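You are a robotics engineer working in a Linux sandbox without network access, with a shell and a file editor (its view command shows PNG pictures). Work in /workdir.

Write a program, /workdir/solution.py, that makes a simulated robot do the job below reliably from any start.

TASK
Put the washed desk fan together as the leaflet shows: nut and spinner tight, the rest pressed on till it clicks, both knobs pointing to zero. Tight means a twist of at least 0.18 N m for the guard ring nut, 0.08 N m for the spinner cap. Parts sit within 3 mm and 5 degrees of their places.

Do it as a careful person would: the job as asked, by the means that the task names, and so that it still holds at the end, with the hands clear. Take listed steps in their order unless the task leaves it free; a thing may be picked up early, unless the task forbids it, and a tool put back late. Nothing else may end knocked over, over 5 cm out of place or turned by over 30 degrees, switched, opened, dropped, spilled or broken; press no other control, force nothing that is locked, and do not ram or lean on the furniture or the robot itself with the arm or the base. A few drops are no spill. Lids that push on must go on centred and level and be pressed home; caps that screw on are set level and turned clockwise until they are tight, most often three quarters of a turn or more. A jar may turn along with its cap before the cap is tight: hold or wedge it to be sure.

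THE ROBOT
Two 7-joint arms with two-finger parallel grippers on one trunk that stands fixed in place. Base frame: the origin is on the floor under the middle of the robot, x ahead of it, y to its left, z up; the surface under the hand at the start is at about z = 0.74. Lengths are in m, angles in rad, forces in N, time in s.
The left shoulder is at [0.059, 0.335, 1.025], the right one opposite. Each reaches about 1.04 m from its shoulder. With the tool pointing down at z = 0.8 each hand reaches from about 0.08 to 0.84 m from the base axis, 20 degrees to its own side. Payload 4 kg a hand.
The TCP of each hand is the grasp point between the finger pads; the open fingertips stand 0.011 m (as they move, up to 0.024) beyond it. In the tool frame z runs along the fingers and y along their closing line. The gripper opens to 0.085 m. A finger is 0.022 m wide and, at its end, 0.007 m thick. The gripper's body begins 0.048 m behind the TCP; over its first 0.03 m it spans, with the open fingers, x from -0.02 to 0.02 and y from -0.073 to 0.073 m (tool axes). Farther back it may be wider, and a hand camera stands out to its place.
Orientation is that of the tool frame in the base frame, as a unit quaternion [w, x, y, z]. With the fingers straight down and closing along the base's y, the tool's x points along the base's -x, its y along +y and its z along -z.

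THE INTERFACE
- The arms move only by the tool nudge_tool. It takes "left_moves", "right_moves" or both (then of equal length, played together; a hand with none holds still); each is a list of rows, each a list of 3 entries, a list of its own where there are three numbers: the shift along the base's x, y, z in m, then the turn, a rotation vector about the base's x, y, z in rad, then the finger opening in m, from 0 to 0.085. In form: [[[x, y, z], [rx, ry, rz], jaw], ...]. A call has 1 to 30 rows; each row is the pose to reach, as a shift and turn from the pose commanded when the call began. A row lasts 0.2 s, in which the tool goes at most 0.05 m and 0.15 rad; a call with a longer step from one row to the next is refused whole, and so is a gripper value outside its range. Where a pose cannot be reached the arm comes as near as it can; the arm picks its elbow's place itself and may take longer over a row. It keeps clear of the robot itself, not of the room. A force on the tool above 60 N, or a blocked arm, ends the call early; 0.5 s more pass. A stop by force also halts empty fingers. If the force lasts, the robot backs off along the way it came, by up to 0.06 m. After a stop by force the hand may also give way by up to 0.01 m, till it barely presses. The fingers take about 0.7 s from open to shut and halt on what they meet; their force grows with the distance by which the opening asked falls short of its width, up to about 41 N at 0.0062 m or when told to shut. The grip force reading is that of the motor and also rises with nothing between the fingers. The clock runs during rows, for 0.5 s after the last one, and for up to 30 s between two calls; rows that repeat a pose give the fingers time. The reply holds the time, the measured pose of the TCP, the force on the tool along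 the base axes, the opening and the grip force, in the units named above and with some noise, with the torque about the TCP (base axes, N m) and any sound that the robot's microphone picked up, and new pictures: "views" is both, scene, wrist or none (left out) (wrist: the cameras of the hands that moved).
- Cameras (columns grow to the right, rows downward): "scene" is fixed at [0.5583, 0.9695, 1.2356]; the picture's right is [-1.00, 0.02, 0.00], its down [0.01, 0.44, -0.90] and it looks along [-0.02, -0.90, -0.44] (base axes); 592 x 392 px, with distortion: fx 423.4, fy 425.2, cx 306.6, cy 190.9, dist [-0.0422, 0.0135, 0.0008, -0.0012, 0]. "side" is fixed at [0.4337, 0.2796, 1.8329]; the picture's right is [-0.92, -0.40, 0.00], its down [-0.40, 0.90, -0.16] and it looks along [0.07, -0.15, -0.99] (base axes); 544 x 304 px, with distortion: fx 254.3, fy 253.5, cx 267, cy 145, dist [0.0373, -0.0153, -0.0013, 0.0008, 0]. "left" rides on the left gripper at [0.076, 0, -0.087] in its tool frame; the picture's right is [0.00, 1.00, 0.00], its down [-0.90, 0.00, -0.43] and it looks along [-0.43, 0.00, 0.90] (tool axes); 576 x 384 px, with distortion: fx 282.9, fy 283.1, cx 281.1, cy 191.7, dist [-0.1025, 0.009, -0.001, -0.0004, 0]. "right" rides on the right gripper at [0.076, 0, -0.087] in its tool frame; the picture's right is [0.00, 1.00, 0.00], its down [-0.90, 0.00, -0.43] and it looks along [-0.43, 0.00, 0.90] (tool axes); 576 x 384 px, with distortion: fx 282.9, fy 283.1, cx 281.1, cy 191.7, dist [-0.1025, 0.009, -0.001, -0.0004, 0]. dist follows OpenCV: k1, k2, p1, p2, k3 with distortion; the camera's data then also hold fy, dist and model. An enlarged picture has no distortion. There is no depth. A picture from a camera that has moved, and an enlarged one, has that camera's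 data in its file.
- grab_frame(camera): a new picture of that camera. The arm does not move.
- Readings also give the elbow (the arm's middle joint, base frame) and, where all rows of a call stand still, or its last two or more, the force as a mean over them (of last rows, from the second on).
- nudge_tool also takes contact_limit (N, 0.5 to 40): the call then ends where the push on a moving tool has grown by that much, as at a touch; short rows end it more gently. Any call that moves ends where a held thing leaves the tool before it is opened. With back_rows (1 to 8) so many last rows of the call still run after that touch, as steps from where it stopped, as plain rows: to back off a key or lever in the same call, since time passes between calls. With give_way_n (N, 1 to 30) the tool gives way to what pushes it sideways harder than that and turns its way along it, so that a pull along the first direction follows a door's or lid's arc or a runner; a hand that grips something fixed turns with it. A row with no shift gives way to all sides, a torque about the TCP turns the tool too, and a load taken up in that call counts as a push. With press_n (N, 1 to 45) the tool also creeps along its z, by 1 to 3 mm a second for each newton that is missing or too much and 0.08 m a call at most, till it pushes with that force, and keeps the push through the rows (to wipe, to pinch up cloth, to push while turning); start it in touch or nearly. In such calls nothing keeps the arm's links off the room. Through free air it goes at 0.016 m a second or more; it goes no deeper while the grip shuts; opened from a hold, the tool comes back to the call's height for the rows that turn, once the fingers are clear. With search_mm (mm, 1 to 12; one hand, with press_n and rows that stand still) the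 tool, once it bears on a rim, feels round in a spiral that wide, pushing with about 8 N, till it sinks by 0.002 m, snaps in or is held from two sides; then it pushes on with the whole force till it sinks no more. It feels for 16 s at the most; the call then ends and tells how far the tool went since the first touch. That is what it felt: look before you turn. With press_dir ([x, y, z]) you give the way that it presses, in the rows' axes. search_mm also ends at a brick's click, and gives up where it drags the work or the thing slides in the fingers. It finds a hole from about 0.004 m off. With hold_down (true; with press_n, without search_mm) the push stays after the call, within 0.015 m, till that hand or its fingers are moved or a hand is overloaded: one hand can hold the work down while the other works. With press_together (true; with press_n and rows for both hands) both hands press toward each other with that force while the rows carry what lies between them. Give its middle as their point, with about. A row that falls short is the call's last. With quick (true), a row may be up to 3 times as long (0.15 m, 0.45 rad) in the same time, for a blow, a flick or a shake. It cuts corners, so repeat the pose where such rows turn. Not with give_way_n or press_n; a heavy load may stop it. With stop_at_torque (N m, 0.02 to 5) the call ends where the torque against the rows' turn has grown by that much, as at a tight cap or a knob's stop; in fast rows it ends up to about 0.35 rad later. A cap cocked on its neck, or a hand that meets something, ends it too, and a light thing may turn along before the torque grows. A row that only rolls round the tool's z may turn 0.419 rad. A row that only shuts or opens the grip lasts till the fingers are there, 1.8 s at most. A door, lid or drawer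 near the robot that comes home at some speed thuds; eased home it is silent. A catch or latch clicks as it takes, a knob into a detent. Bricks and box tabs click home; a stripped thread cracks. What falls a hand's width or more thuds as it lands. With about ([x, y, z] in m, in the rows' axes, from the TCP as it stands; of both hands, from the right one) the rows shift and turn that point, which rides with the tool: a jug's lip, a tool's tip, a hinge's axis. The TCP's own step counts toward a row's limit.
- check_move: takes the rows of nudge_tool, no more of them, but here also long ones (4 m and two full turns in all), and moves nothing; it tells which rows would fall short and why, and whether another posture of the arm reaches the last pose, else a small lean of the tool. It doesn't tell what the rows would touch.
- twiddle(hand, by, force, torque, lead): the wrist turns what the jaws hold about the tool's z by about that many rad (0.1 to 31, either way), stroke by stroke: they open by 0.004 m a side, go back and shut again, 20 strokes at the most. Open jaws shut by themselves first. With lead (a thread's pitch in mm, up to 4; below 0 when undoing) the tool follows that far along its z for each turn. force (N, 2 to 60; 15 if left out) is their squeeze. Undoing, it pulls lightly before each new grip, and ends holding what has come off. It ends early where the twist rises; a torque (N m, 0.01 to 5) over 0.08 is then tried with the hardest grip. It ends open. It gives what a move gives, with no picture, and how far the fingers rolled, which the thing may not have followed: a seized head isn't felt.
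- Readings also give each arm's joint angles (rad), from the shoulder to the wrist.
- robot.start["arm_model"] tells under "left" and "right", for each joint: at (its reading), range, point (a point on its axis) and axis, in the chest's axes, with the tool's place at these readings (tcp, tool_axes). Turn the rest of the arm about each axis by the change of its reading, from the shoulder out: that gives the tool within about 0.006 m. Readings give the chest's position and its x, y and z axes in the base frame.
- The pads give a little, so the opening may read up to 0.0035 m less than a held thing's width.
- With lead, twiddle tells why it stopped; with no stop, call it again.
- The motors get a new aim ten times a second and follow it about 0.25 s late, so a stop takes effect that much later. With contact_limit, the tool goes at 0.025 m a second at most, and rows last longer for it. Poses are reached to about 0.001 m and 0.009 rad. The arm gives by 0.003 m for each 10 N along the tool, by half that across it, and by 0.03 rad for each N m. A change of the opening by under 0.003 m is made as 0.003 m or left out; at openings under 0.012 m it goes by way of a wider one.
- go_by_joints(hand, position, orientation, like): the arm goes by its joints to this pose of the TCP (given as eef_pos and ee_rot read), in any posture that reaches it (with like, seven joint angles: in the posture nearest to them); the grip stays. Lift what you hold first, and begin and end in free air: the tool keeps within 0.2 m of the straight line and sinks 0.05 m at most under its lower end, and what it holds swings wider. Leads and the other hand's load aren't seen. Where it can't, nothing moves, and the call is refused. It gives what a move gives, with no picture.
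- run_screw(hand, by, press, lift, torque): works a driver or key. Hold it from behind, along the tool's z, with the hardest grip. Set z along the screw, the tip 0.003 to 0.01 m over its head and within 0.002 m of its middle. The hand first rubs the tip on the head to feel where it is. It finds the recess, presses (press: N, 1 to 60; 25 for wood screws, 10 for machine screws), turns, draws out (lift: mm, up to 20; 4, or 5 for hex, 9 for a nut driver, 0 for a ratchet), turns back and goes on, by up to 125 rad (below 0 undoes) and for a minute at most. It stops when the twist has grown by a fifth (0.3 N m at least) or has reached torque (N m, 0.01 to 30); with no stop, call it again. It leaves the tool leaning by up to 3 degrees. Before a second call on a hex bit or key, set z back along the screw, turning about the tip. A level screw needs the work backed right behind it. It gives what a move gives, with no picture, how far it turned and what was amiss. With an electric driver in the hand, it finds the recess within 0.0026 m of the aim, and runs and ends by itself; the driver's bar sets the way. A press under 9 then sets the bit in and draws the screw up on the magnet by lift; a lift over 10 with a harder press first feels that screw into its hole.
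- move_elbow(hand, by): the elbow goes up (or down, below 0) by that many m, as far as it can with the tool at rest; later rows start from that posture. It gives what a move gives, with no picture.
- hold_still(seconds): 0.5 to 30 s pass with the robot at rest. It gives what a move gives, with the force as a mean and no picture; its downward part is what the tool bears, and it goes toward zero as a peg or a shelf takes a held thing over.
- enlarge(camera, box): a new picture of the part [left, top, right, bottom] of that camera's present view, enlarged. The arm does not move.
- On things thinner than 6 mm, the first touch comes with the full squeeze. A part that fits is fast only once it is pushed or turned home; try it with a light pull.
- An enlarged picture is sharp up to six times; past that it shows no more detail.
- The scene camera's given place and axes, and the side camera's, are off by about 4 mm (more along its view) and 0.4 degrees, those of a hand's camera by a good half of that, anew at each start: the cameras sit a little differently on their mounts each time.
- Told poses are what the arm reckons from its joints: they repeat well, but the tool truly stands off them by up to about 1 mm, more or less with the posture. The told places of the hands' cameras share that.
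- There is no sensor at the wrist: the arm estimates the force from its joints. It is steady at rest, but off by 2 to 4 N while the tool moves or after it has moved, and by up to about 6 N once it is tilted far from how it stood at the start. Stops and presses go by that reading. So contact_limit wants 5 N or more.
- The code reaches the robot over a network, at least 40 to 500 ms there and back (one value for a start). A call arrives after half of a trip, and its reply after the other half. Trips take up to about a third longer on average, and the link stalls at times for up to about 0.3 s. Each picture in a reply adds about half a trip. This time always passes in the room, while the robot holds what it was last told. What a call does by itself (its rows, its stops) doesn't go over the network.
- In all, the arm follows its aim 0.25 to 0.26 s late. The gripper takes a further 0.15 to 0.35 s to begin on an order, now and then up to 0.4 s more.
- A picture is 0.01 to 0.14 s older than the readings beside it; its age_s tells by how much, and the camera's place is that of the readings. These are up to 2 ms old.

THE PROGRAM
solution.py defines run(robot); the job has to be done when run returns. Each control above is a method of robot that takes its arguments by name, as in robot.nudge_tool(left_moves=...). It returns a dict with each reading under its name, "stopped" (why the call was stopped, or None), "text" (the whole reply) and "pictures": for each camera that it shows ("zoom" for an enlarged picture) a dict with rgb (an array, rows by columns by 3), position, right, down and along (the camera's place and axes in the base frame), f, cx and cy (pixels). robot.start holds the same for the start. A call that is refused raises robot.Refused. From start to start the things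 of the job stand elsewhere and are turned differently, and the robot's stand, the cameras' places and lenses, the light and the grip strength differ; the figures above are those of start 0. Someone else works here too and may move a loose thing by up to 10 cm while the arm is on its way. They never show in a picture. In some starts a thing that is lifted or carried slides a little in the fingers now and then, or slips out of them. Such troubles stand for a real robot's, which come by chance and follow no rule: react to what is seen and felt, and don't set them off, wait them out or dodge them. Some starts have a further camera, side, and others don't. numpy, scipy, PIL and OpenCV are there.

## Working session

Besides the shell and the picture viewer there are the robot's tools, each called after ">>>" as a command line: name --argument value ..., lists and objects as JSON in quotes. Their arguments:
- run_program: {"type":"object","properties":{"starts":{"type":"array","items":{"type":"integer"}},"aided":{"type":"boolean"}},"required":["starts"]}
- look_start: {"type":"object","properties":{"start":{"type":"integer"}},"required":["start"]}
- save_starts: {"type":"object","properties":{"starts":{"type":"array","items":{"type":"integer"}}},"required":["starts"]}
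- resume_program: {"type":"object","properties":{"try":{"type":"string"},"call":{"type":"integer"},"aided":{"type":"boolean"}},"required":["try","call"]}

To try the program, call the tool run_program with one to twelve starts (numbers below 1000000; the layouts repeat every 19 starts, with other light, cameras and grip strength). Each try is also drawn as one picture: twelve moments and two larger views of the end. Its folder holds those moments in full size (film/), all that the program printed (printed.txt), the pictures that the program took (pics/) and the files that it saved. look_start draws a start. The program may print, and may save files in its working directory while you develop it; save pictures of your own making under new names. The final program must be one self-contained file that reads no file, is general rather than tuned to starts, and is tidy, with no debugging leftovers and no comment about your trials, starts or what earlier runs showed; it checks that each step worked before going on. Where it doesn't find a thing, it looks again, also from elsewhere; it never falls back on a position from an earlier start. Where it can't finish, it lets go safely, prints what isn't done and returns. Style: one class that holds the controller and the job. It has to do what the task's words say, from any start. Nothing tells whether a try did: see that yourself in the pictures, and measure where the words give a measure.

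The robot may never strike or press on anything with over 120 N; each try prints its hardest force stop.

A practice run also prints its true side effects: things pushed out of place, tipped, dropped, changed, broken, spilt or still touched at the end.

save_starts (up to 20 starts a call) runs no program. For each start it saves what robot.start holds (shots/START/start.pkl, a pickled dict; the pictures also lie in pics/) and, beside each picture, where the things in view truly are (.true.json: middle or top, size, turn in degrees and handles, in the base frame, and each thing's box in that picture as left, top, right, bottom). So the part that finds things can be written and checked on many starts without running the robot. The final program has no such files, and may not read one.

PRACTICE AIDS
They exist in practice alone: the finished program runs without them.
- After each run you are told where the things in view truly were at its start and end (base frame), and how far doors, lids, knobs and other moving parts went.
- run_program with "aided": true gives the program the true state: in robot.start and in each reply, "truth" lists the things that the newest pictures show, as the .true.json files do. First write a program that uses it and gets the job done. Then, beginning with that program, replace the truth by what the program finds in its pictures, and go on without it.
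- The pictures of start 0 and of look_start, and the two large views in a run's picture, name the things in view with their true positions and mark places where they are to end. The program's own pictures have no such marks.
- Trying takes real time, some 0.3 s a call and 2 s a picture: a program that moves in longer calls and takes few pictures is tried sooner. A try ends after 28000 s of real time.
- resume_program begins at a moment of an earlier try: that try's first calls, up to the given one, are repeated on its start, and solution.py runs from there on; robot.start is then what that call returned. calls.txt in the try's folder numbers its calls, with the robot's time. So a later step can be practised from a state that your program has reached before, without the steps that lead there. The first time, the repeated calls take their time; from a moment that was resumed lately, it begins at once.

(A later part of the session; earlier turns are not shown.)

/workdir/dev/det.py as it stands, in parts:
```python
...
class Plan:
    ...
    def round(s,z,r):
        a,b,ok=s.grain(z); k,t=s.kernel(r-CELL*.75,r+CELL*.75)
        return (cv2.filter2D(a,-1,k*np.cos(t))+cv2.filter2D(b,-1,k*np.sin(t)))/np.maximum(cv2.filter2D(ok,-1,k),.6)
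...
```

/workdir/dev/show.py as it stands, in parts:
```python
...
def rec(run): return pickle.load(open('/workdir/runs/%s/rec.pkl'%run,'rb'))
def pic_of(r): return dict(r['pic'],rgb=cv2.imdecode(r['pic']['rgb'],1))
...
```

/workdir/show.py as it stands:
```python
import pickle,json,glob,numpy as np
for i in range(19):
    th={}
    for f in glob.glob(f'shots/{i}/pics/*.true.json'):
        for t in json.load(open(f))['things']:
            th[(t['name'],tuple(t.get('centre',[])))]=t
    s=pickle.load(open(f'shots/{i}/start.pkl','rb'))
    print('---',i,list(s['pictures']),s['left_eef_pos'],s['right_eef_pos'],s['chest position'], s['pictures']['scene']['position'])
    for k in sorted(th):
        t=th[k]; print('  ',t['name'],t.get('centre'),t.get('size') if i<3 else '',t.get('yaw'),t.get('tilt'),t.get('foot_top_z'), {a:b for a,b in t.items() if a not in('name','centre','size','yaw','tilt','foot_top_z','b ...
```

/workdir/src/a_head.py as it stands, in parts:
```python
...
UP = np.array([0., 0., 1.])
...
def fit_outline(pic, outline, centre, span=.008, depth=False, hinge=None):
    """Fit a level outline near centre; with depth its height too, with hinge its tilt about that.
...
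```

```bash
cd /workdir && sed -n 1,420p src/b_class.py
```

```text
class FanAssembler:
    """The controller and the job. A step that goes wrong raises RuntimeError and is tried anew."""

    def __init__(self, robot):
        self.robot, self.readings = robot, robot.start
        self.jaw = dict.fromkeys(SIDE, OPEN)
        self.mount_error = {hand: np.zeros(6) for hand in SIDE}
        self.hold = None
        self.snaps = 0
        self.trays, self.bumps = [], []
        self.sightings = {name: np.zeros(GRID.shape[:2]) for name in (*PARTS, 'speed disc', 'timer disc', 'head')}
        self.axis, self.yaw = None, 0.
        self.placed, self.done = [], []

    # Readings

    def call(self, control, **arguments):
        reply = getattr(self.robot, control)(**arguments)
        if 'left_eef_pos' in reply:
            self.readings = reply
        self.snaps += sum('heard' in line and 'snap' in line for line in reply['text'].splitlines())
        return reply

    def tcp(self, hand):
        return np.array(self.readings[hand + '_eef_pos'])

    def axes(self, hand):
        return Rotation.from_quat(np.roll(self.readings[hand + '_ee_rot'], -1)).as_matrix()

    def gap(self, hand):
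        return self.readings[hand + '_finger_gap']

    def force(self, hand):
        return np.array(self.readings[hand + '_force'])

    def bearing(self, hand):
        """The hand's bearing, counted on past a half turn as the last joint is wound."""
        rough = heading(hand, self.tcp(hand)) - SIDE[hand] * self.readings[hand + '_joint angles'][6]
        return rough + wrap(bearing_of(self.axes(hand)) - rough)

    def holding(self, hand):
        return self.hold is not None and self.hold.hand == hand

    # Moving

    def nudge(self, hand, steps, **options):
        """Play (shift, turn) steps; tell whether they were stopped, and notice a part that is lost."""
        rows = [[list(map(float, shift)), list(map(float, turn)), float(self.jaw[hand])] for shift, turn in steps]
        stopped = self.call('nudge_tool', **{hand + '_moves': rows}, **options)['stopped']
        if self.holding(hand) and ('left the tool' in (stopped or '') or self.gap(hand) < self.hold.gap * .6):
            name, self.hold = self.hold.name, None
            raise RuntimeError(f'the {name} slipped out of the fingers')
        return stopped

    def shift(self, hand, step, turn=0.):
        """Move the arm's aim a little, turn it about the upright, and let the force settle."""
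        return self.nudge(hand, [(step * share, turn * share * UP) for share in (.5, 1, 1, 1)])

    def grip(self, hand, opening):
        self.jaw[hand] = opening
        self.nudge(hand, [(np.zeros(3), np.zeros(3))])

    def glide(self, hand, point, axes=None, touch=None, pace=.04):
        """Go straight to a pose. With touch, a push of that force ends the move and True is returned."""
        start, first = self.tcp(hand), self.bearing(hand)
        axes = self.axes(hand) if axes is None else axes
        roll = heading(hand, point) + twist_of(hand, point, axes) - first
        if abs(wrap(roll)) < .2:
            roll = wrap(roll)
        own = about_z(-first) @ self.axes(hand)
        swing = turn_of(about_z(-first - roll) @ axes @ own.T)
        count = int(max(np.linalg.norm(point - start) / pace, np.hypot(np.linalg.norm(swing), roll) / .135)) + 1
        poses = [(start + (point - start) * share, about_z(first + roll * share) @ spin(swing * share) @ own)
                 for share in (*np.linspace(0, 1, count + 1), 1, 1)]
        for k in range(0, count + 2, 22):
            steps = [(spot - poses[k][0], turn_of(turned @ poses[k][1].T)) for spot, turned in poses[k + 1:k + 23]]
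            stopped = self.nudge(hand, steps, **({'contact_limit': touch} if touch else {}))
            if stopped and not touch:
                raise RuntimeError(f'the {hand} hand was stopped: {stopped}')
            if stopped:
                return True
        return False

    def rise(self, hand, by):
        self.glide(hand, within_reach(hand, self.tcp(hand) + by * UP, self.axes(hand)), pace=.025)

    def body(self, hand):
        """Points of the hand and of what it holds, in the tool frame."""
        points = hand_points(self.gap(hand), self.gap(hand))
        if self.holding(hand):
            part = PARTS[self.hold.name]
            rim = spokes(24) * part.radius - part.height * UP
            points = np.vstack([points, self.hold.top + rim @ self.hold.level])
        return points

    def travel(self, hand, point, axes):
        """Go up, over and down to a pose, or as near as the arm reaches, clear of all that is known."""
        start, before, first = self.tcp(hand), self.axes(hand), self.bearing(hand)
        point = within_reach(hand, point, axes)
        roll = heading(hand, point) + twist_of(hand, point, axes) - first
        body, posts = self.body(hand), self.obstacles()
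        for height in np.arange(max(start[2], point[2]), 1.2, .02):
            near = within_reach(hand, np.r_[start[:2], height], before)
            far = within_reach(hand, np.r_[point[:2], height], axes)
            if all(clearance(near + (far - near) * share + body @ (about_z(roll * turn) @ end).T, posts) > .012
                   for share in np.linspace(0, 1, 15) for turn, end in ((share, before), (share - 1, axes))):
                break
        if height > start[2] + .005:
            self.glide(hand, near)
        if height > point[2] + .005:
            self.glide(hand, far, axes)
        self.glide(hand, point, axes)
        if np.linalg.norm(self.tcp(hand) - point) > .01:
            self.glide(hand, point, axes)

    def park(self, hand):
        spot = np.array([.42, .45 * SIDE[hand], 1.08])
        if apart(self.tcp(hand), spot) > .02:
            self.travel(hand, spot, attitude(heading(hand, spot), .2))

    def take_turn(self, hand):
        """Get the other hand out of the way."""
        self.park('left' if hand == 'right' else 'right')

    # What stands where

    def place(self, name):
        return self.axis + about_z(self.yaw)[:2, :2] @ PINS.get(name, (0, 0))

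    def height_of(self, name):
        return PARTS[name].seat if name in self.done else PARTS[name].rest

    def fan_top(self):
        return max([SHAFT_TOP] + [PARTS[name].rest for name in self.placed])

    def floor(self, spot):
        on_tray = any(inside(spot, (-TRAY_HALF, TRAY_HALF), *tray) for tray in self.trays)
        return TRAY_FLOOR if on_tray else TABLE

    def nearer_hand(self, spot):
        return min(SIDE, key=lambda hand: apart(spot, SHOULDER[hand]))

    def fan_posts(self):
        yoke = self.axis + np.outer([-.045, .045], about_z(self.yaw)[:2, 0])
        return np.vstack([posts_at(self.axis, .034, .87), posts_at(self.axis, .014, SHAFT_TOP),
                          posts_at(yoke, .016, .87)]
                         + [posts_at(self.place(name), PARTS[name].radius, PARTS[name].rest) for name in self.placed])

    def table_posts(self, skip=None):
        posts = [np.zeros((0, 4)), *self.bumps]
        posts += [posts_at(rectangle((-TRAY_HALF, TRAY_HALF), *tray), .006, TRAY_RIM) for tray in self.trays]
        for name, part in PARTS.items():
            spot, score = peak(self.sightings[name])
            if name != skip and name not in self.placed and score > .3:
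                posts.append(posts_at(spot, part.radius + .003, TRAY_FLOOR + part.height))
        return np.vstack(posts)

    def obstacles(self, skip=None):
        if self.axis is None:
            return np.vstack([self.table_posts(skip), posts_at((.6, 0), .4, SHAFT_TOP)])
        plate = posts_at(rectangle(PLATE, self.axis, self.yaw), .004, PLATE_TOP)
        return np.vstack([self.table_posts(skip), self.fan_posts(), plate])

    # Looking

    def close_up(self, hand, point, size):
        """An enlarged picture, size across, about a point."""
        x, y, depth = ((point - self.tcp(hand)) @ self.axes(hand) - CAMERA) @ CAMERA_AXES
        half = np.clip(size / depth * 283 / 2, 32, 190) * np.array([1.5, 1])
        middle = np.clip(np.array([x, y]) * 283 / depth + [281, 192], half + 1, [575, 383] - half)
        box = [int(edge) for edge in (*(middle - half), *(middle + half))]
        return remount(self.call('enlarge', camera=hand, box=box)['pictures']['zoom'], self.mount_error[hand])

    def measure(self, hand, outline, point, span=.008, **freedom):
        """Fit an outline near a point in a new picture; None if it is not there."""
        size = 2 * (max(radius for profile in outline for radius, _ in profile) / 1000 + span) + .006
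        pic = self.close_up(hand, point, size)
        top, tilt, share = fit_outline(pic, outline, point, span, **freedom)
        return SimpleNamespace(top=top, tilt=tilt, share=share, pic=pic) if share > .45 else None

    def hover(self, hand, point, axes, height, back=.015, aside=0.):
        """Bring the camera over a point, so that the point's height hardly affects where it shows."""
        shift = about_z(bearing_of(axes)) @ [back, aside, 0] - axes @ CAMERA
        body, posts = self.body(hand) @ axes.T, self.obstacles()
        for level in np.arange(height, 1.15, .01):
            spot = within_reach(hand, np.r_[point[:2] + shift[:2], level], axes)
            if clearance(spot + body, posts) > .015:
                break
        self.travel(hand, spot, axes)

    def scan(self, hand):
        """Take a wide picture and note what shows in it; what was there and does not show fades."""
        view = plan_view(remount(self.call('grab_frame', camera=hand)['pictures'][hand], self.mount_error[hand]))
        kept = 1 - .4 * cv2.erode(view(.76)[1], np.ones((15, 15)))
        for name, old in self.sightings.items():
            if name not in self.placed and (name != 'head' or 'rear guard' in self.placed):
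                self.sightings[name] = np.maximum(old * kept, likeness(view, name) * self.plausible(name))
        return view

    def plausible(self, name):
        """Weights against the pictures on the leaflet behind the trays, and the base's own colours."""
        weights = np.ones(GRID.shape[:2])
        if self.trays:
            far = max(centre[0] for centre, _ in self.trays) + TRAY_HALF[0]
            weights *= 1 - .5 * ramp(GRID[..., 0], far + .03, far + .07)
        if name in PARTS and self.axis is not None:
            weights *= 1 - inside(GRID, PLATE, self.axis, self.yaw, .005)
        return weights

    def survey(self, ahead=.54):
        """Look over the whole table from above."""
        views = []
        for hand, stations in (('right', (-.36, -.18, 0.)), ('left', (.38, .16))):
            self.take_turn(hand)
            self.jaw[hand] = OPEN
            for station in stations:
                self.travel(hand, np.array([ahead, station, 1.1]), attitude(SIDE[hand] * np.pi / 2, .2))
                views.append(self.scan(hand))
        if len(self.trays) < 2:
            self.trays = max(self.trays, find_trays(views), key=len)

    def candidates(self, name):
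        """Look closer at each spot where a thing may be, surveying anew when none is left.

        Yields the hand that hovers there and the spot, until the caller has what it wants.
        """
        for ahead in (None, .46, .6):
            if ahead:
                self.survey(ahead)
            for _ in range(4):
                spot, score = peak(self.sightings[name] * self.plausible(name))
                if score < .25:
                    break
                hand = self.nearer_hand(spot)
                self.take_turn(hand)
                self.jaw[hand] = OPEN
                height = .98 if name in PARTS else 1.06
                self.hover(hand, spot, attitude(heading(hand, spot), .2), height, back=0)
                self.scan(hand)
                found, score = peak(self.sightings[name] * self.plausible(name))
                if apart(found, spot) < .04:
                    yield hand, found
                    self.sightings[name][apart(GRID, found) < .025] = 0
        raise RuntimeError(f'the {name} was not found')

    def locate(self, name):
        """Find a loose part; returns the hand that saw it, its top and, for a knob, its pointer."""
        part = PARTS[name]
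        for hand, spot in self.candidates(name):
            seen = self.measure(hand, part.outline, np.r_[spot, self.floor(spot) + part.height], .012)
            pointer = pointer_angle(seen.pic, seen.top) if seen and name in PINS else 0.
            if seen and pointer is not None:
                return hand, seen.top, pointer

    def see_dials(self, hand, span):
        """Where the two dials are, as discs or with their knobs on; None if either does not show."""
        dials = []
        for name in PINS:
            outline, height = (SET_KNOB, PARTS[name].seat) if name in self.placed else (DISC, PLATE_TOP)
            dials.append(self.measure(hand, outline, np.r_[self.place(name), height], span))
        return dials if all(dials) and abs(apart(dials[0].top, dials[1].top) - .08) < .003 else None

    def set_base(self, speed, timer):
        self.yaw = direction(timer - speed)
        self.axis = (speed + timer)[:2] / 2 - about_z(self.yaw)[:2, :2] @ np.mean(list(PINS.values()), 0)

    def summit(self):
        """The outline to be seen on top of the motor's axis, and its height."""
        for name in self.placed[::-1]:
            if name not in (*PINS, 'rear guard'):
                return PARTS[name].outline, self.height_of(name)
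        return BOSS, BOSS_TOP

    def find_fan(self):
        """Find the fan by its two dials or, once the rear guard hides them, by its head."""
        self.axis = None
        if 'rear guard' in self.placed:
            for hand, spot in self.candidates('head'):
                outline, height = self.summit()
                seen = self.measure(hand, outline, np.r_[spot, height], .012)
                if seen:
                    self.axis = seen.top[:2]
                    return
        for hand, speed in self.candidates('speed disc'):
            timer, score = peak(self.sightings['timer disc'] * (abs(apart(GRID, speed) - .08) < .008))
            if score > .15:
                self.set_base(speed, timer)
                self.hover(hand, (speed + timer) / 2, self.axes(hand), 1., back=0)
                dials = self.see_dials(hand, .012)
                if dials:
                    return self.set_base(dials[0].top, dials[1].top)
                self.axis = None

    def calibrate(self, names):
        """Work out how a camera sits on its hand, from views of one part from both sides."""
        name = min(names, key=lambda name: min(
            apart(peak(self.sightings[name])[0], shoulder) for shoulder in SHOULDER.values()))
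        hand, top, _ = self.locate(name)
        views = []
        for twist, height, back, aside in ((1.5, .85, .02, 0), (1.5, .85, .09, 0), (1.5, 1., .02, .1),
                                           (-1.5, 1., .02, .1), (-1.5, .85, .09, 0), (-1.5, .85, .02, 0)):
            self.hover(hand, top, attitude(heading(hand, top) + twist), height, back, aside * np.sign(twist))
            seen = self.measure(hand, PARTS[name].outline, top, .014, depth=True)
            if seen:
                views.append((seen.pic, project(seen.pic, seen.top)))

        def residuals(values):
            centre = np.r_[values[6:], top[2]]
            misses = [(project(remount(pic, values[:6]), centre) - pixel) / pixels_per_metre(pic, centre)
                      for pic, pixel in views]
            return np.r_[np.ravel(misses) / .0002, values[:6] / .004]

        best = least_squares(residuals, np.r_[np.zeros(6), top[:2]], x_scale=.001)
        if len(views) < 5 or abs(best.fun).max() > 5:
            raise RuntimeError(f'the views of the {name} disagree')
        self.mount_error[hand] += best.x[:6]

    # Taking and putting down

    def placing(self, name, hold):
        """The easiest attitude in which to bring a part, held so, to its place, and its strain."""
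        part, spot, options = PARTS[name], self.place(name), []
        for angle in [self.yaw + np.pi / 2 - hold.pointer] if name in PINS else np.arange(-3., 3., .25):
            axes = about_z(angle) @ hold.level
            height = part.entry if name in PINS else self.fan_top() + part.height
            cost = strain(hold.hand, np.r_[spot, height + .015] - axes @ hold.top, axes)
            if name in PINS and cost < np.inf:
                low = np.r_[spot, part.seat] - axes @ hold.top
                room = clearance(low + hand_points(part.width + .012, part.width) @ axes.T, self.fan_posts())
                cost += 200 * max(0, .025 - room) if room > .012 else np.inf
            options.append((cost, axes))
        return min(options, key=lambda option: option[0])

    def plan_grasp(self, name, hand, top, pointer):
        """The best way to hold a part: the tool's attitude, and where the part's top lies in the tool."""
        part, posts, best = PARTS[name], self.obstacles(name), (np.inf, None)
        body, deep = hand_points(part.width + .012, part.width), top[2] - part.height + part.tips
        heights = [deep, TRAY_RIM + .002] if deep < TRAY_RIM < top[2] - .006 else [deep]
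        for lean, tips, side in product((0., .15, .3, .42), heights, (1, -1) if part.offset else (0,)):
            level = attitude(0, lean)
            over = tips + tip_length(part.width) * np.cos(lean) + .011 * np.sin(lean) - top[2]
            tcp = over * UP - np.array([np.tan(lean) * (over + (top[2] - tips) / 2), side * part.offset, 0])
            hold = SimpleNamespace(name=name, hand=hand, level=level, top=-tcp @ level, pointer=0., gap=None)
            onward = self.placing(name, hold)[0]
            for bearing in np.arange(-np.pi, np.pi, np.pi / 30):
                axes, point = about_z(bearing) @ level, top + about_z(bearing) @ tcp
                cost = strain(hand, point + .06 * UP, axes) + 12 * lean + 1.5 * (tips > deep)
                if cost >= best[0]:
                    continue
                hold = SimpleNamespace(**{**vars(hold), 'pointer': pointer - bearing})
                if name in PINS:
                    onward = self.placing(name, hold)[0]
                cost += min(onward, 12)
                if cost < best[0]:
                    room = clearance(point + .003 * UP + body @ axes.T, posts)
                    cost += 800 * max(0, .005 - room) + 20 * (room < 0)
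                    best = min(best, (cost, (hold, axes)), key=lambda option: option[0])
        if best[1] is None:
            raise RuntimeError(f'the {name} is out of reach')
        return best[1]

    def descend(self, hand, point, axes, touch=10):
        """Come down on a pose in short steps, each of which corrects the last one's error."""
        for over in (.006, .003, 0):
            if self.glide(hand, point + over * UP, axes, touch):
                return True
        return False

    def pick(self, name):
        """Take a loose part, and note how it lies in the fingers."""
        part = PARTS[name]
        hand, top, pointer = self.locate(name)
        hold, axes = self.plan_grasp(name, hand, top, pointer)
        self.jaw[hand] = part.width + .012
        self.hover(hand, top, axes, max(.84, top[2] + .07))
        seen = self.measure(hand, part.outline, top)
        if not seen or apart(seen.top, top) > .004:
            raise RuntimeError(f'the {name} is no longer where it was seen')
        point = seen.top - axes @ hold.top
        self.travel(hand, point + .05 * UP, axes)
        if self.descend(hand, point, axes):
            tips = self.tcp(hand) + tip_length(self.gap(hand)) * axes[:, 2]
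            self.bumps.append(posts_at(tips + np.outer([-1, 1], axes[:, 1]) * (self.gap(hand) / 2 + .004),
                                       .008, tips[2]))
            raise RuntimeError(f'the fingers met something beside the {name}')
        hold.top[[0, 2]] = ((seen.top - self.tcp(hand)) @ self.axes(hand))[[0, 2]]
        self.grip(hand, 0.)
        if abs(self.gap(hand) - part.width + .0005) > .003:
            raise RuntimeError(f'the fingers did not close on the {name}')
        hold.gap, hold.level, hold.view = self.gap(hand), self.axes(hand), None
        hold.pointer, self.hold = pointer, hold
        self.check_hold()
        self.sightings[name][:] = 0
        self.rise(hand, .05)

    def check_hold(self):
        """See how the held part lies in the fingers, and follow it if it has slid since the grip."""
        hold, part = self.hold, PARTS[self.hold.name]
        tcp, axes = self.tcp(hold.hand), self.axes(hold.hand)
        seen = self.measure(hold.hand, part.outline, tcp + axes @ hold.top, hinge=axes[:, 1])
        if not seen:
            raise RuntimeError(f'the {hold.name} does not lie in the fingers as it should')
        top, lean = (seen.top - tcp) @ axes, np.arcsin((spin(-seen.tilt * axes[:, 1]) @ axes)[2, 0])
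        hold.view = hold.view or (top, lean)
        slide, swing, ray = top - hold.view[0], lean - hold.view[1], top - CAMERA
        if np.linalg.norm(slide - .85 * ray * (slide @ ray) / (ray @ ray)) > .0007 or abs(swing) > .12:
            hold.top, hold.level, hold.view = hold.top + slide, hold.level @ spin([0, swing, 0]), (top, lean)
        pointer = pointer_angle(seen.pic, seen.top) if hold.name in PINS else None
        if pointer is not None:
            hold.pointer = pointer + bearing_of(hold.level) - bearing_of(axes)

    def release(self, hand):
        self.hold = None
        self.grip(hand, min(OPEN, self.gap(hand) + .012))
        self.rise(hand, .04)

    def put_down(self):
        """Set the held part down on a free spot of a tray."""
        hold, part = self.hold, PARTS[self.hold.name]
```

```bash
cd /workdir && sed -n '421,$p' src/b_class.py; cat src/dev_hooks.py; cat dev/ed.py
```

```text
        posts, here = self.obstacles(), self.tcp(hold.hand)
        spots = [spot for spot in GRID[::8, ::8].reshape(-1, 2)
                 if self.floor(spot) == TRAY_FLOOR and apart(spot, SHOULDER[hold.hand]) < .66]
        spot = max(spots, key=lambda spot: min(clearance(np.r_[spot, TABLE][None], posts[posts[:, 3] > TABLE]), .1)
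                   - .1 * apart(spot, here))
        axes = about_z(heading(hold.hand, spot) - bearing_of(hold.level)) @ hold.level
        point = np.r_[spot, TRAY_FLOOR + part.height] - axes @ hold.top
        self.travel(hold.hand, point + .06 * UP, axes)
        self.glide(hold.hand, point - .002 * UP, axes, touch=8)
        self.sightings[hold.name][apart(GRID, spot) < CELL] = .5
        self.release(hold.hand)

    def shift_base(self):
        """Move the bare base to where both arms can work over it, if it does not stand so."""
        def excess(spot):
            near, far = sorted(apart(spot, shoulder) for shoulder in SHOULDER.values())
            pins = max(apart(self.place(name) + spot - self.axis,
                             SHOULDER[self.nearer_hand(peak(self.sightings[name])[0])]) for name in PINS)
            return 3 * max(0, near - .645) + max(0, far - .68) + 2 * max(0, pins - .69)

        def free(spot):
            edge = rectangle(PLATE, spot, self.yaw)
            return edge[:, 0].min() > front and clearance(np.c_[edge, np.full(len(edge), TABLE)], posts) > .006

        if excess(self.axis) < .03 or not self.trays:
            return
        posts = self.table_posts() * [1, 1, 1, 2]
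        front = min(centre[0] for centre, _ in self.trays) - TRAY_HALF[0] - .02
        goals = sorted((self.axis + shift for shift in product(np.arange(-.2, .01, .01), np.arange(-.1, .11, .01))),
                       key=lambda spot: excess(spot) + .05 * apart(spot, self.axis))
        goal = next((spot for spot in goals if all(
            free(spot + (self.axis - spot) * share) for share in (0, .2, .4, .6))), self.axis)
        if excess(goal) > excess(self.axis) - .02:
            return
        hand, boss = self.nearer_hand(self.axis), np.r_[self.axis, BOSS_TOP]
        axes = attitude(heading(hand, boss), .3)
        self.take_turn(hand)
        self.jaw[hand] = .05
        self.hover(hand, boss, axes, .97)
        seen = self.measure(hand, BOSS, boss)
        if not seen:
            raise RuntimeError('the base is no longer where it was seen')
        point = seen.top - .006 * UP - .014 * axes[:, 2]
        self.glide(hand, within_reach(hand, point + .075 * UP, axes), axes)
        if self.descend(hand, point, axes):
            raise RuntimeError('the fingers met something on the way to the base')
        self.grip(hand, 0.)
        if abs(self.gap(hand) - .0265) > .003:
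            raise RuntimeError('the fingers did not close on the base')
        end = point + np.r_[goal - self.axis, 0]
        self.glide(hand, point + .012 * UP, axes, pace=.004)
        self.glide(hand, end + .012 * UP, axes, pace=.012)
        self.glide(hand, end - .002 * UP, axes, pace=.003)
        self.axis = goal
        self.grip(hand, .05)
        self.rise(hand, .08)
        self.sightings['speed disc'][:] = 0
        self.sightings['speed disc'][apart(GRID, self.place('speed knob')) < CELL] = .3
        self.find_fan()

    # Fitting the parts

    def sight_place(self, name):
        """With the part in hand, look past it at where it goes."""
        hold, part = self.hold, PARTS[name]
        cost, axes = self.placing(name, hold)
        if cost == np.inf:
            raise RuntimeError(f'the {name} cannot be brought to its place as it is held')
        outline, height = (DISC, PLATE_TOP) if name in PINS else self.summit()
        target = np.r_[self.place(name), height]
        level = self.fan_top() + part.height + .018 - (axes @ hold.top)[2]
        back = .015 + axes[2, 0] / axes[2, 2] * (level + (axes @ CAMERA)[2] - height)
        self.hover(hold.hand, target, axes, level, back, part.aside * SIDE[hold.hand])
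        seen = self.measure(hold.hand, outline, target)
        if not seen or (name in PINS and apart(seen.top, target) > .003):
            raise RuntimeError('the fan is no longer where it was seen')
        self.axis = self.axis + (seen.top - target)[:2]

    def insert(self, name):
        """Lower the held part onto its mate until it rests there."""
        hold, part, hand = self.hold, PARTS[name], self.hold.hand

        def pose(height):
            axes = self.placing(name, hold)[1]
            return np.r_[self.place(name), height] - axes @ hold.top, axes

        def proud():
            return (self.tcp(hand) + self.axes(hand) @ hold.top)[2] - part.rest

        point, axes = pose(self.fan_top() + part.height + .015)
        self.glide(hand, within_reach(hand, point, axes), axes)
        if self.glide(hand, *pose(part.entry + .012), touch=10):
            raise RuntimeError(f'the {name} met something over its place')
        self.check_hold()
        if self.descend(hand, *pose(part.entry + .002)):
            raise RuntimeError(f'the {name} met something over its place')
        self.glide(hand, *pose(part.rest - .003), touch=7)
        if proud() > part.entry - part.rest - .002:
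            self.nudge(hand, [(np.zeros(3), np.zeros(3))] * 4, press_n=10, search_mm=3, press_dir=[0, 0, -1])
        if proud() > max(part.entry - part.rest - .002, .003):
            raise RuntimeError(f'the {name} did not go onto its place')

    def bear_down(self, hand, force):
        """Push down step by step, giving way to the side, until a snap is heard or the force is reached.

        Returns the point that the arm then aims at, which lies beyond the tool.
        """
        snaps, start = self.snaps, self.tcp(hand)
        aim = start
        while self.snaps == snaps and self.force(hand)[2] < force and aim[2] > start[2] - .06:
            step = self.force(hand) * [.0003, .0003, 0] - UP * (.003 if self.force(hand)[2] < force - 4 else .0015)
            if self.shift(hand, step):
                return self.tcp(hand)
            aim = aim + step
        return aim

    def push(self, hand, force):
        aim = self.bear_down(hand, force)
        self.shift(hand, self.tcp(hand) - aim)

    def inspect(self, hand, name, axes=None):
        """Look down on a part that was put on the fan; fails if it is not on its place."""
        top = np.r_[self.place(name), self.height_of(name)]
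        self.hover(hand, top, self.axes(hand) if axes is None else axes, max(top[2] + .07, .96))
        seen = self.measure(hand, SET_KNOB if name in PINS else PARTS[name].outline, top, depth=name not in PINS)
        if not seen or apart(seen.top, top) > .006:
            raise RuntimeError(f'the {name} does not show on its place')
        return seen

    def over(self, name):
        """The hand and attitude, as upright as may be, with which to work on a placed part."""
        part, options = PARTS[name], []
        for hand, lean, bearing in product(SIDE, (0., .15, .3), np.arange(-3., 3.2, .1)):
            axes, top = attitude(bearing, lean), np.r_[self.place(name), part.seat]
            cost = strain(hand, top + .035 * UP, axes) + 30 * lean
            if name in PINS and cost < np.inf:
                points = top + .01 * UP + hand_points(part.width + .012, part.width) @ axes.T
                cost += 400 * max(0, .025 - clearance(points, self.fan_posts()[:4]))
            options.append((cost + 2 * (apart(self.tcp(hand), top) > .2), hand, axes))
        return min(options, key=lambda option: option[0])[1:]

    def press(self, name):
        """Press a part home with the shut fingertips."""
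        hand, axes = self.over(name)
        self.take_turn(hand)
        self.jaw[hand] = 0.
        self.inspect(hand, name, axes)
        corner = axes @ [-.011 * (axes[2, 0] > .05), 0, tip_length(0)]
        point = np.r_[self.place(name), PARTS[name].seat] - corner
        self.glide(hand, within_reach(hand, np.r_[point[:2], self.tcp(hand)[2]], axes), axes)
        self.glide(hand, point - .006 * UP, axes, touch=8)
        self.push(hand, 52)
        self.rise(hand, .04)

    def screw(self, name):
        """Run a threaded part down, taking aim anew every two turns, and tighten it."""
        part, (hand, axes) = PARTS[name], self.over(name)
        self.take_turn(hand)
        for _ in range(7):
            self.jaw[hand] = part.width + .012
            top = self.inspect(hand, name, axes).top
            self.axis = top[:2]
            tips = np.clip(top[2], part.seat + .001, part.rest) - part.height + .003
            self.glide(hand, within_reach(hand, np.r_[self.axis, self.tcp(hand)[2]], axes), axes)
            if self.descend(hand, np.r_[self.axis, tips + tip_length(part.width)], axes):
                raise RuntimeError(f'the fingers met something beside the {name}')
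            reply = self.call('twiddle', hand=hand, by=11., force=15, lead=1000 * PITCH, torque=part.torque)
            self.jaw[hand] = self.gap(hand)
            home = top[2] - reply['fingers rolled'] / (2 * np.pi) * PITCH < part.seat + .002
            tight = home and 'twist' in (reply['stopped'] or '')
            if tight and name == 'ring nut':
                self.tighten(hand, axes)
            self.rise(hand, .04)
            if tight:
                return
        raise RuntimeError(f'the {name} does not get tight on its seat')

    def tighten(self, hand, axes):
        """Give the nut its last turn while bearing down, which keeps the base from turning along."""
        nut = PARTS['ring nut']
        self.glide(hand, np.r_[self.tcp(hand)[:2], nut.seat - .009 + tip_length(nut.width)], axes)
        self.grip(hand, 0.)
        aim, twists = self.bear_down(hand, 11), []
        while len(twists) < 10 and (len(twists) < 3 or np.mean(twists[-2:]) < .34):
            self.shift(hand, np.zeros(3), -.05)
            twists.append(self.readings[hand + '_wrist_torque'][2])
        self.shift(hand, self.tcp(hand) - aim)
        self.grip(hand, nut.width + .012)
        if np.mean(twists[-2:]) < .34:
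            raise RuntimeError('the ring nut did not get tight')

    def fit(self, name):
        """Bring one part to its place and make it fast."""
        part, snaps = PARTS[name], self.snaps
        if name not in self.placed:
            self.pick(name)
            hand = self.hold.hand
            self.sight_place(name)
            self.insert(name)
            if part.fix == 'press' and self.snaps == snaps:
                self.push(hand, 18)
            self.placed.append(name)
            self.release(hand)
        if part.fix == 'press' and self.snaps == snaps:
            self.press(name)
            if self.snaps == snaps:
                raise RuntimeError(f'the {name} did not click')
        if part.fix == 'screw':
            self.screw(name)
        self.done.append(name)
        hand = min(SIDE, key=lambda hand: apart(self.tcp(hand), self.axis))
        self.axis = self.axis + self.inspect(hand, name).top[:2] - self.place(name)

    def recover(self):
        """After a trouble: put down what is held, lift the hands clear, and find the fan again."""
        for hand in SIDE:
            if self.tcp(hand)[2] < 1.02:
                if not self.holding(hand):
                    self.grip(hand, min(OPEN, self.gap(hand) + .012))
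                self.rise(hand, .06)
        if self.hold:
            self.put_down()
        self.find_fan()

    def attempt(self, step, *arguments):
        for tries in range(5):
            try:
                if tries:
                    self.recover()
                return step(*arguments)
            except (RuntimeError, self.robot.Refused) as trouble:
                print(f'Trouble: {trouble}.')
        raise RuntimeError('one step failed again and again')

    def run(self):
        try:
            self.attempt(self.survey)
            self.attempt(self.find_fan)
            self.attempt(self.calibrate, ('ring nut', 'rear guard'))
            self.attempt(self.calibrate, ('rotor', 'front guard'))
            self.attempt(self.find_fan)
            self.attempt(self.shift_base)
            for name in PARTS:
                self.attempt(self.fit, name)
        except RuntimeError as trouble:
            print(f'Giving up: {trouble}.')
        for hand in SIDE:
            self.park(hand)
        missing = [name for name in PARTS if name not in self.done]
        print('Not done: ' + ', '.join(missing) + '.' if missing else 'The fan is assembled.')


def run(robot):
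    FanAssembler(robot).run()


# ---------------- DEV HOOKS ----------------
import pickle as _pk, time as _time, traceback as _tb, builtins as _bi
_LOG = []; _REC = []; _TRUTH = {}
np.set_printoptions(precision=4, suppress=True, linewidth=250)
def _log(s, *a): _LOG.append('%6.1f #%d ' % (s.readings['time_s'], s.ncalls) + ' '.join(str(x) for x in a))
_NAMES = {'rear guard': 'rear fan guard', 'ring nut': 'guard ring nut', 'rotor': 'fan rotor', 'spinner': 'spinner cap', 'front guard': 'front fan guard'}
_fit = fit_outline
_CUR = [None]
def fit_outline(pic, outline, centre, span=.008, **kw):
    r = _fit(pic, outline, centre, span, **kw); s = _CUR[0]
    who = [f.name for f in _tb.extract_stack()[:-1] if f.name not in ('w', 'measure')][-1]
    nm = next((n for n, p in PARTS.items() if p.outline is outline), 'disc' if outline is DISC else 'boss' if outline is BOSS else 'setknob')
    _log(s, '    fit[%d]' % len(_REC), who, nm, np.round(r[0], 4), 'd', np.round((r[0] - centre) * 1e3, 1), 'tilt %.3f share %.2f' % r[1:3])
    _REC.append(dict(pic=dict(pic, rgb=cv2.imencode('.jpg', pic['rgb'], [1, 95])[1]), outline=outline, centre=centre, span=span, kw=kw, r=r, who=who, nm=nm))
    return r
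class Dev(FanAssembler):
    ncalls = 0
    def call(s, control, **a):
        r = FanAssembler.call(s, control, **a); s.ncalls += 1
        for l in r['text'].splitlines():
            if 'heard' in l: _log(s, '  ***', l)
        h = a.get('hand') or ('left' if 'left_moves' in a else 'right')
        if control in ('nudge_tool', 'twiddle'):
            opt = {k: v for k, v in a.items() if 'moves' not in k and k != 'hand'}
            extra = {k: r[k] for k in ('fingers rolled', 'strokes') if k in r}
            _log(s, '      .', h, s.tcp(h), 'F', r[h + '_force'], 'Tz', r[h + '_wrist_torque'][2], 'gap', s.gap(h), 'q7', r[h + '_joint angles'][6], opt or '', extra or '', ('STOP ' + r['stopped'][:150]) if r['stopped'] else '')
        tr = r.get('truth')
        for t in (tr['things'] if isinstance(tr, dict) else tr or []): _TRUTH[t['name']] = t
        return r
def _wrap(name):
    f = getattr(FanAssembler, name)
    def w(s, *a, **k):
        _log(s, '>', name, *[x for x in a if isinstance(x, (str, int, float))])
        try: r = f(s, *a, **k)
        except Exception as e:
            if not getattr(e, 'logged', 0): e.logged = 1; _log(s, '!!', name, repr(e))
            raise
        if name == 'plan_grasp': _log(s, '  plan lean %.2f twist %.2f' % (np.arcsin(r[1][2, 0]), twist_of(a[1], a[2], r[1])), 'top', r[0].top)
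        if name == 'calibrate': _log(s, '  mount', {h: np.round(v * 1e3, 1) for h, v in s.mount_error.items()})
        if name in ('find_fan', 'sight_place'): _log(s, '  axis', s.axis, 'yaw %.1f' % np.degrees(s.yaw))
        if name == 'survey': _log(s, '  trays', s.trays)
        if name == 'check_hold': _log(s, '  hold', s.hold.top, 'lean %.3f' % np.arcsin(s.hold.level[2, 0]), 'view', s.hold.view)
        if name == 'check_hold' and _NAMES.get(s.hold.name, s.hold.name) in _TRUTH:
            t = _TRUTH[_NAMES.get(s.hold.name, s.hold.name)]; h = s.hold.hand
            _log(s, '  TRUE hold', np.round((np.array(t['centre']) + PARTS[s.hold.name].height / 2 * UP - s.tcp(h)) @ s.axes(h) * 1e3, 1), 'tilt', t['tilt'], 'yaw', t['yaw'], 'mine %.1f' % np.degrees(wrap(s.hold.pointer - bearing_of(s.hold.level) + bearing_of(s.axes(h)) - np.pi / 2)))
        if name == 'inspect' and a[1] in PINS: _log(s, '  pointer err %.1f' % np.degrees(wrap((pointer_angle(r.pic, r.top) or 9) - np.pi / 2 - s.yaw)))
        if name == 'insert': _log(s, '  proud %.1f' % (((s.tcp(s.hold.hand) + s.axes(s.hold.hand) @ s.hold.top)[2] - PARTS[a[0]].rest) * 1e3), 'off', np.round(((s.tcp(s.hold.hand) + s.axes(s.hold.hand) @ s.hold.top)[:2] - s.place(a[0])) * 1e3, 1))
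        if name == 'fit':
            for n in (_NAMES.get(a[0], a[0]), 'desk fan base'):
                if n in _TRUTH: _log(s, '  TRUE', n, *[_TRUTH[n][k] for k in ('centre', 'yaw', 'tilt', 'foot_top_z')])
        return r
    setattr(Dev, name, w)
for _n in ('survey find_fan calibrate shift_base fit pick plan_grasp check_hold sight_place insert push press screw tighten inspect put_down recover release').split():
    if hasattr(FanAssembler, _n): _wrap(_n)
def run(robot):
    s = _CUR[0] = Dev(robot); t = _time.process_time()
    try: s.run()
    except BaseException: _LOG.append(_tb.format_exc()); print(_tb.format_exc()[-700:])
    finally:
        _log(s, 'cpu %.0f' % (_time.process_time() - t)); open('log.txt', 'w').write('\n'.join(_LOG) + '\n'); _pk.dump(_REC, open('rec.pkl', 'wb'))
import re
class F:
    def __init__(f,p): f.p=p; f.s=open(p).read()
    def rep(f,a,b,cnt=1):
        assert f.s.count(a)==cnt,(a,f.s.count(a)); f.s=f.s.replace(a,b); f.save()
    def span(f,name):
        m=re.search(r'    def %s\(self.*?(?=\n    def |\n    # |\n\ndef )'%name,f.s,re.S) or re.search(r'^def %s\(.*?(?=\n\n\S|\Z)'%name,f.s,re.S|re.M)
        assert m,name; return m
    def method(f,name,new):
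        m=f.span(name); f.s=f.s[:m.start()]+new.strip('\n')+'\n'+f.s[m.end():]; f.save()
    def drop(f,name):
        m=f.span(name); f.s=f.s[:m.start()]+f.s[m.end():].lstrip('\n'); f.save()
    def save(f): open(f.p,'w').write(f.s)
A,B,H=F('/workdir/src/a_head.py'),F('/workdir/src/b_class.py'),F('/workdir/src/dev_hooks.py')
```

```bash
cd /workdir && ls runs | tail -30; ls runs/017* -d; ls start0/pics; cat dev/show.py; free -m; nproc
```

```text
010_start8
011_start8
012_start19
012_start21
012_start22
012_start25
012_start28
012_start30
013_start0
013_start8
014_start8
015_start0
015_start1
015_start3
015_start5
015_start6
015_start8
016_start8
017_start10
017_start11
017_start12
017_start13
017_start14
017_start15
017_start16
017_start17
017_start2
017_start4
017_start7
017_start9
runs/017_start10
runs/017_start11
runs/017_start12
runs/017_start13
runs/017_start14
runs/017_start15
runs/017_start16
runs/017_start17
runs/017_start2
runs/017_start4
runs/017_start7
runs/017_start9
000_left.json
000_left.png
000_right.json
000_right.png
000_scene.json
000_scene.png
000_side.json
000_side.png
"""show.py RUN i j k ... : draw recorded fits (refit with the present code if R=1)"""
import sys,os,pickle; sys.path[:0]=['src','dev']
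from final import *; from ld import sheet
def rec(run): return pickle.load(open('/workdir/runs/%s/rec.pkl'%run,'rb'))
def pic_of(r): return dict(r['pic'],rgb=cv2.imdecode(r['pic']['rgb'],1))
def drawn(r,outline=None,res=None):
    pic=pic_of(r); top,tilt,share=(res or r['r'])[:3]; P,_=contour(pic,outline or r['outline'],top,60)
    if r['kw'].get('hinge') is not None: P=P@spin(r['kw']['hinge']*tilt).T
    im=pic['rgb'].copy()
    for p in project(pic,top+P): cv2.circle(im,(int(round(p[0])),int(round(p[1]))),1,(255,0,0),-1)
    return im
if __name__=='__main__':
    ims=[];lab=[]
    for a in sys.argv[1:]:
        if '_' in a: R=rec(a); run=a; continue
        r=R[int(a)]; ims.append(drawn(r)); lab.append('%s %s %s %s %.2f'%(run,a,r['who'],r['nm'],r['r'][2]))
    sheet(ims,'/tmp/m.png',int(os.environ.get('C',4)),float(os.environ.get('S',.62)),lab)
               total        used        free      shared  buff/cache   available
Mem:            3984         345        3478          13         384        3639
Swap:              0           0           0
2
```

View /workdir/start0/pics/000_scene.png

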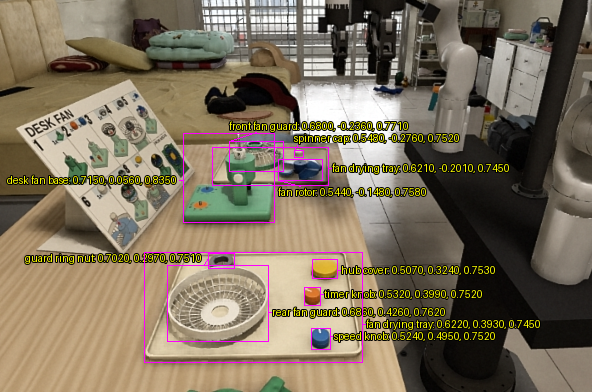

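```bash
cd /workdir && for r in runs/01[2-7]*; do if [ -f $r/log.txt ] && grep -q "slipped" $r/log.txt; then echo == $r; grep -n -B9 "slipped" $r/log.txt | grep -v "fit\[" | cut -c1-170 | head -24; fi; done
```

```text
== runs/015_start0
120- 177.4 #111       . left [0.5254 0.4946 0.8225] F [-0.3, 0.0, -1.3] Tz -0.06 gap 0.0277 q7 -1.475   
121- 177.4 #111 > sight_place speed knob
122- 179.2 #112       . left [0.5257 0.4945 0.9771] F [-0.1, 0.3, 0.2] Tz -0.1 gap 0.0277 q7 -1.41   
123- 182.8 #113       . left [0.6254 0.0506 0.9767] F [-0.6, 0.3, 1.3] Tz 0.07 gap 0.0277 q7 -0.595   
125- 182.8 #114   axis [0.5925 0.0857] yaw 89.1
126- 182.8 #114 > insert speed knob
127- 184.3 #115       . left [0.6746 0.0506 0.973 ] F [-0.8, 0.8, -0.3] Tz -0.06 gap 0.0277 q7 -0.433   
128- 188.1 #116       . left [0.6812 0.0478 0.8883] F [-0.1, -0.6, 1.3] Tz 0.13 gap 0.0 q7 -0.496 {'contact_limit': 10}  STOP stopped in row 3 (left hand): the held thing
129: 188.1 #116 !! insert RuntimeError('the speed knob slipped out of the fingers')
== runs/017_start12
297- 376.5 #224       . left [0.6374 0.2291 0.8255] F [2.0, 0.2, -0.6] Tz -0.02 gap 0.0443 q7 -0.18   
298- 376.5 #224 > sight_place ring nut
299- 378.4 #225       . left [0.6372 0.2285 0.9798] F [0.1, 0.8, -1.1] Tz -0.03 gap 0.0443 q7 -0.131   
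300- 380.4 #226       . left [0.5545 0.087  0.9789] F [1.1, -0.4, -0.2] Tz 0.04 gap 0.0443 q7 -0.197   
302- 380.4 #227   axis [0.609  0.0606] yaw -108.2
303- 380.4 #227 > insert ring nut
304- 382.1 #228       . left [0.609  0.0612 0.9758] F [-0.4, 0.8, 0.2] Tz 0.02 gap 0.0443 q7 -0.162   
305- 384.2 #229       . left [0.609  0.06   0.9365] F [2.4, -0.4, 0.8] Tz 0.11 gap 0.0336 q7 -0.178 {'contact_limit': 10}  STOP stopped in row 2 (left hand): the held thi
306: 384.2 #229 !! insert RuntimeError('the ring nut slipped out of the fingers')
== runs/017_start16
223- 328.7 #174       . left [0.5004 0.5435 0.7998] F [0.3, -0.1, 2.3] Tz 0.23 gap 0.016 q7 0.194 {'contact_limit': 10}  
224- 330.1 #175       . left [0.5003 0.5449 0.7967] F [0.3, 0.7, 1.6] Tz 0.13 gap 0.016 q7 0.195 {'contact_limit': 10}  
225- 331.6 #176       . left [0.5006 0.5439 0.7933] F [-0.6, 0.9, 0.8] Tz 0.08 gap 0.016 q7 0.202 {'contact_limit': 10}  
226- 333.3 #177       . left [0.5007 0.5439 0.7933] F [-0.3, 1.2, 0.9] Tz 0.1 gap 0.0036 q7 0.202   
227- 333.3 #177 > check_hold
229- 333.3 #178   hold [0.0002 0.0785 0.0133] lean 0.000 view (array([-0.0006,  0.0778,  0.0124]), np.float64(-0.0014285659449252575))
230- 333.3 #178   TRUE hold [-0.2 78.4 13.3] tilt 0 yaw -177.0 mine -90.0
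231- 335.4 #179       . left [0.5001 0.5442 0.8437] F [0.3, 0.0, 0.0] Tz 0.04 gap 0.0 q7 0.183   STOP stopped in row 5 (left hand): the held thing left the tool; the comm
232: 335.4 #179 !! pick RuntimeError('the rear guard slipped out of the fingers')
--
269- 403.9 #214       . left [0.4977 0.5509 0.7992] F [0.4, -0.1, 1.6] Tz 0.15 gap 0.016 q7 -0.262 {'contact_limit': 10}  
270- 405.3 #215       . left [0.4983 0.551  0.7973] F [0.3, 0.4, 2.0] Tz 0.08 gap 0.016 q7 -0.262 {'contact_limit': 10}  
271- 406.9 #216       . left [0.4974 0.5512 0.793 ] F [0.5, -0.9, 1.8] Tz 0.11 gap 0.016 q7 -0.271 {'contact_limit': 10}  
272- 408.5 #217       . left [0.4977 0.5513 0.7934] F [1.2, -1.0, 2.4] Tz 0.12 gap 0.0036 q7 -0.272   
273- 408.5 #217 > check_hold
275- 408.5 #218   hold [0.0003 0.0785 0.0129] lean 0.007 view (array([-0.0009,  0.0782,  0.0123]), np.float64(0.007822978899850879))
276- 408.5 #218   TRUE hold [-0.5 77.9 13.2] tilt 0 yaw -177.0 mine -90.0
277- 410.5 #219       . left [0.4977 0.5513 0.8436] F [0.0, -0.1, -0.8] Tz 0.02 gap 0.0 q7 -0.234   STOP stopped in row 4 (left hand): the held thing left the tool; the c
278: 410.5 #219 !! pick RuntimeError('the rear guard slipped out of the fingers')
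== runs/017_start2
524- 954.7 #393       . right [ 0.7179 -0.1985  0.8203] F [-1.0, 1.2, -1.3] Tz -0.21 gap 0.0603 q7 0.168 {'contact_limit': 10}  
525- 956.1 #394       . right [ 0.7182 -0.1986  0.8175] F [0.9, 1.8, -1.0] Tz -0.12 gap 0.0603 q7 0.164 {'contact_limit': 10}  
526- 957.5 #395       . right [ 0.7174 -0.1996  0.8145] F [-0.4, 2.3, -0.2] Tz -0.03 gap 0.0603 q7 0.173 {'contact_limit': 10}  
527- 959.5 #396       . right [ 0.7174 -0.1993  0.8147] F [0.6, 2.0, -0.7] Tz -0.05 gap 0.0466 q7 0.173   
528- 959.5 #396 > check_hold
530- 959.5 #397   hold [0.0018 0.     0.0168] lean 0.303 view (array([0.0002, 0.0001, 0.0192]), np.float64(0.33315014017821903))
531- 959.5 #397   TRUE hold [ 1.9  0.1 16.5] tilt 0 yaw -90.0 mine -90.0
532- 961.5 #398       . right [ 0.7177 -0.1989  0.8648] F [0.3, 1.0, -0.6] Tz -0.05 gap 0.0337 q7 0.169   STOP stopped in row 5 (right hand): the held thing left the tool
533: 961.5 #398 !! pick RuntimeError('the front guard slipped out of the fingers')
```

```bash
cd /workdir && cat > /tmp/t1.py <<'E'
import sys,glob,os; sys.path[:0]=['src','dev']
from show import *
import collections
S=collections.defaultdict(list); D=collections.defaultdict(list)
for run in sorted(glob.glob('runs/01[57]*')):
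    if not os.path.exists(run+'/rec.pkl'): continue
    R=rec(os.path.basename(run)); ref={}
    for i,r in enumerate(R):
        if r['who']!='check_hold': continue
        pic=pic_of(r); c,_,sh=fit_outline(pic,r['outline'],r['centre'],r['span'],depth=True)
        A=np.column_stack([pic['right'],pic['down'],pic['along']])
        S[r['nm']].append(sh)
        # tool axes unknown: use hinge + camera position; express ray in frame (hinge, up)
        h=r['kw']['hinge']; x=np.cross(h,UP); x/=np.linalg.norm(x); F=np.column_stack([x,np.cross(UP,x),UP])
        ray=(c-pic['position'])@F; nom=(r['centre']-pic['position'])@F
        ray=ray*np.linalg.norm(nom[:2])/np.linalg.norm(ray[:2])
        D[r['nm']].append(round((ray-nom)[2]*1e3,1))
for k in S: print(k,'share min %.2f p10 %.2f med %.2f'%(min(S[k]),np.percentile(S[k],10),np.median(S[k]))); print('   ',[float(x) for x in D[k]])
E
python3 /tmp/t1.py
```

```text
speed knob share min 0.82 p10 0.89 med 0.93
    [-1.7, 2.1, 1.4, -0.5, 0.0, 1.1, 0.3, -0.3, -0.6, -0.9, -0.9, -0.3, -0.3, -0.2, -0.2, 0.1, 0.1, -0.8, -0.4, -1.2, -0.7, -0.3, -0.4, -0.2, 0.3, -1.4, -2.1, -0.4, -1.3, -0.5, -0.5, -0.7, -1.4, 0.5, 0.5, 0.9, 0.7, -0.2, -0.4, 0.7, 0.5, 0.7, 1.0, 0.8, 0.3, -0.2, 0.3, -0.8, -0.1, 0.1, 0.4, -0.2, 0.5, -0.4, 0.9, -0.8, 0.2]
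rear guard share min 0.49 p10 0.60 med 0.73
    [-0.7, -0.6, -1.1, -2.9, 0.7, 0.2, -0.9, -1.1, -0.4, -0.5, -1.2, -1.5, -2.1, -3.0, -1.9, -2.1, 0.5, -0.5, -2.0, -3.1, 1.0, 1.3, -0.8, -1.9, 0.4, 1.0, -0.8, -1.7, 1.4, 1.2]
ring nut share min 0.77 p10 0.79 med 0.87
    [-0.9, -0.9, -0.3, -1.0, -0.5, -0.8, -0.0, 0.2, -0.9, -1.4, -0.2, 0.2, -1.0, -1.5, -0.6, -1.0, -1.1, 0.1, 0.9, 0.6, 0.9, -0.4, -0.0, -0.5, -0.4, -0.4, -0.6]
rotor share min 0.83 p10 0.88 med 0.90
    [-0.3, 0.1, 0.3, -0.6, -0.0, 0.2, -0.3, -1.0, -0.3, -0.1, 0.1, 0.1, 2.1, 1.9, -0.2, -0.8, -0.2, -0.2, 0.2, 0.2, -0.1, 1.4, -1.0, -0.6, -0.2, 0.0]
spinner share min 0.77 p10 0.81 med 0.88
    [-1.4, -1.2, -0.7, -1.2, -2.5, -2.3, -0.7, -0.5, -0.9, -1.1, -0.9, -1.1, -0.7, -0.7, -0.9, -1.3, -0.3, 0.1, -1.1, 0.4, -0.9, -0.7, -0.4, -1.1]
front guard share min 0.82 p10 0.85 med 0.92
    [0.7, 1.4, 1.4, 1.0, -0.5, -1.5, -0.6, -0.4, -0.6, -0.3, -0.7, -1.5, -0.3, -0.1, -0.3, -1.2, -0.9, -0.7, -0.5, -0.1, -0.1, 0.3, 0.3, 0.1, -0.4]
hub cover share min 0.71 p10 0.90 med 0.95
    [0.3, 0.1, 0.0, 0.1, -0.9, -0.8, 0.2, 0.0, -0.5, -0.6, -0.5, -0.0, -0.6, -1.0, 0.0, -0.3, -0.6, 0.0, -0.1, -7.4, -1.5, -1.9, -0.4, -0.5]
```

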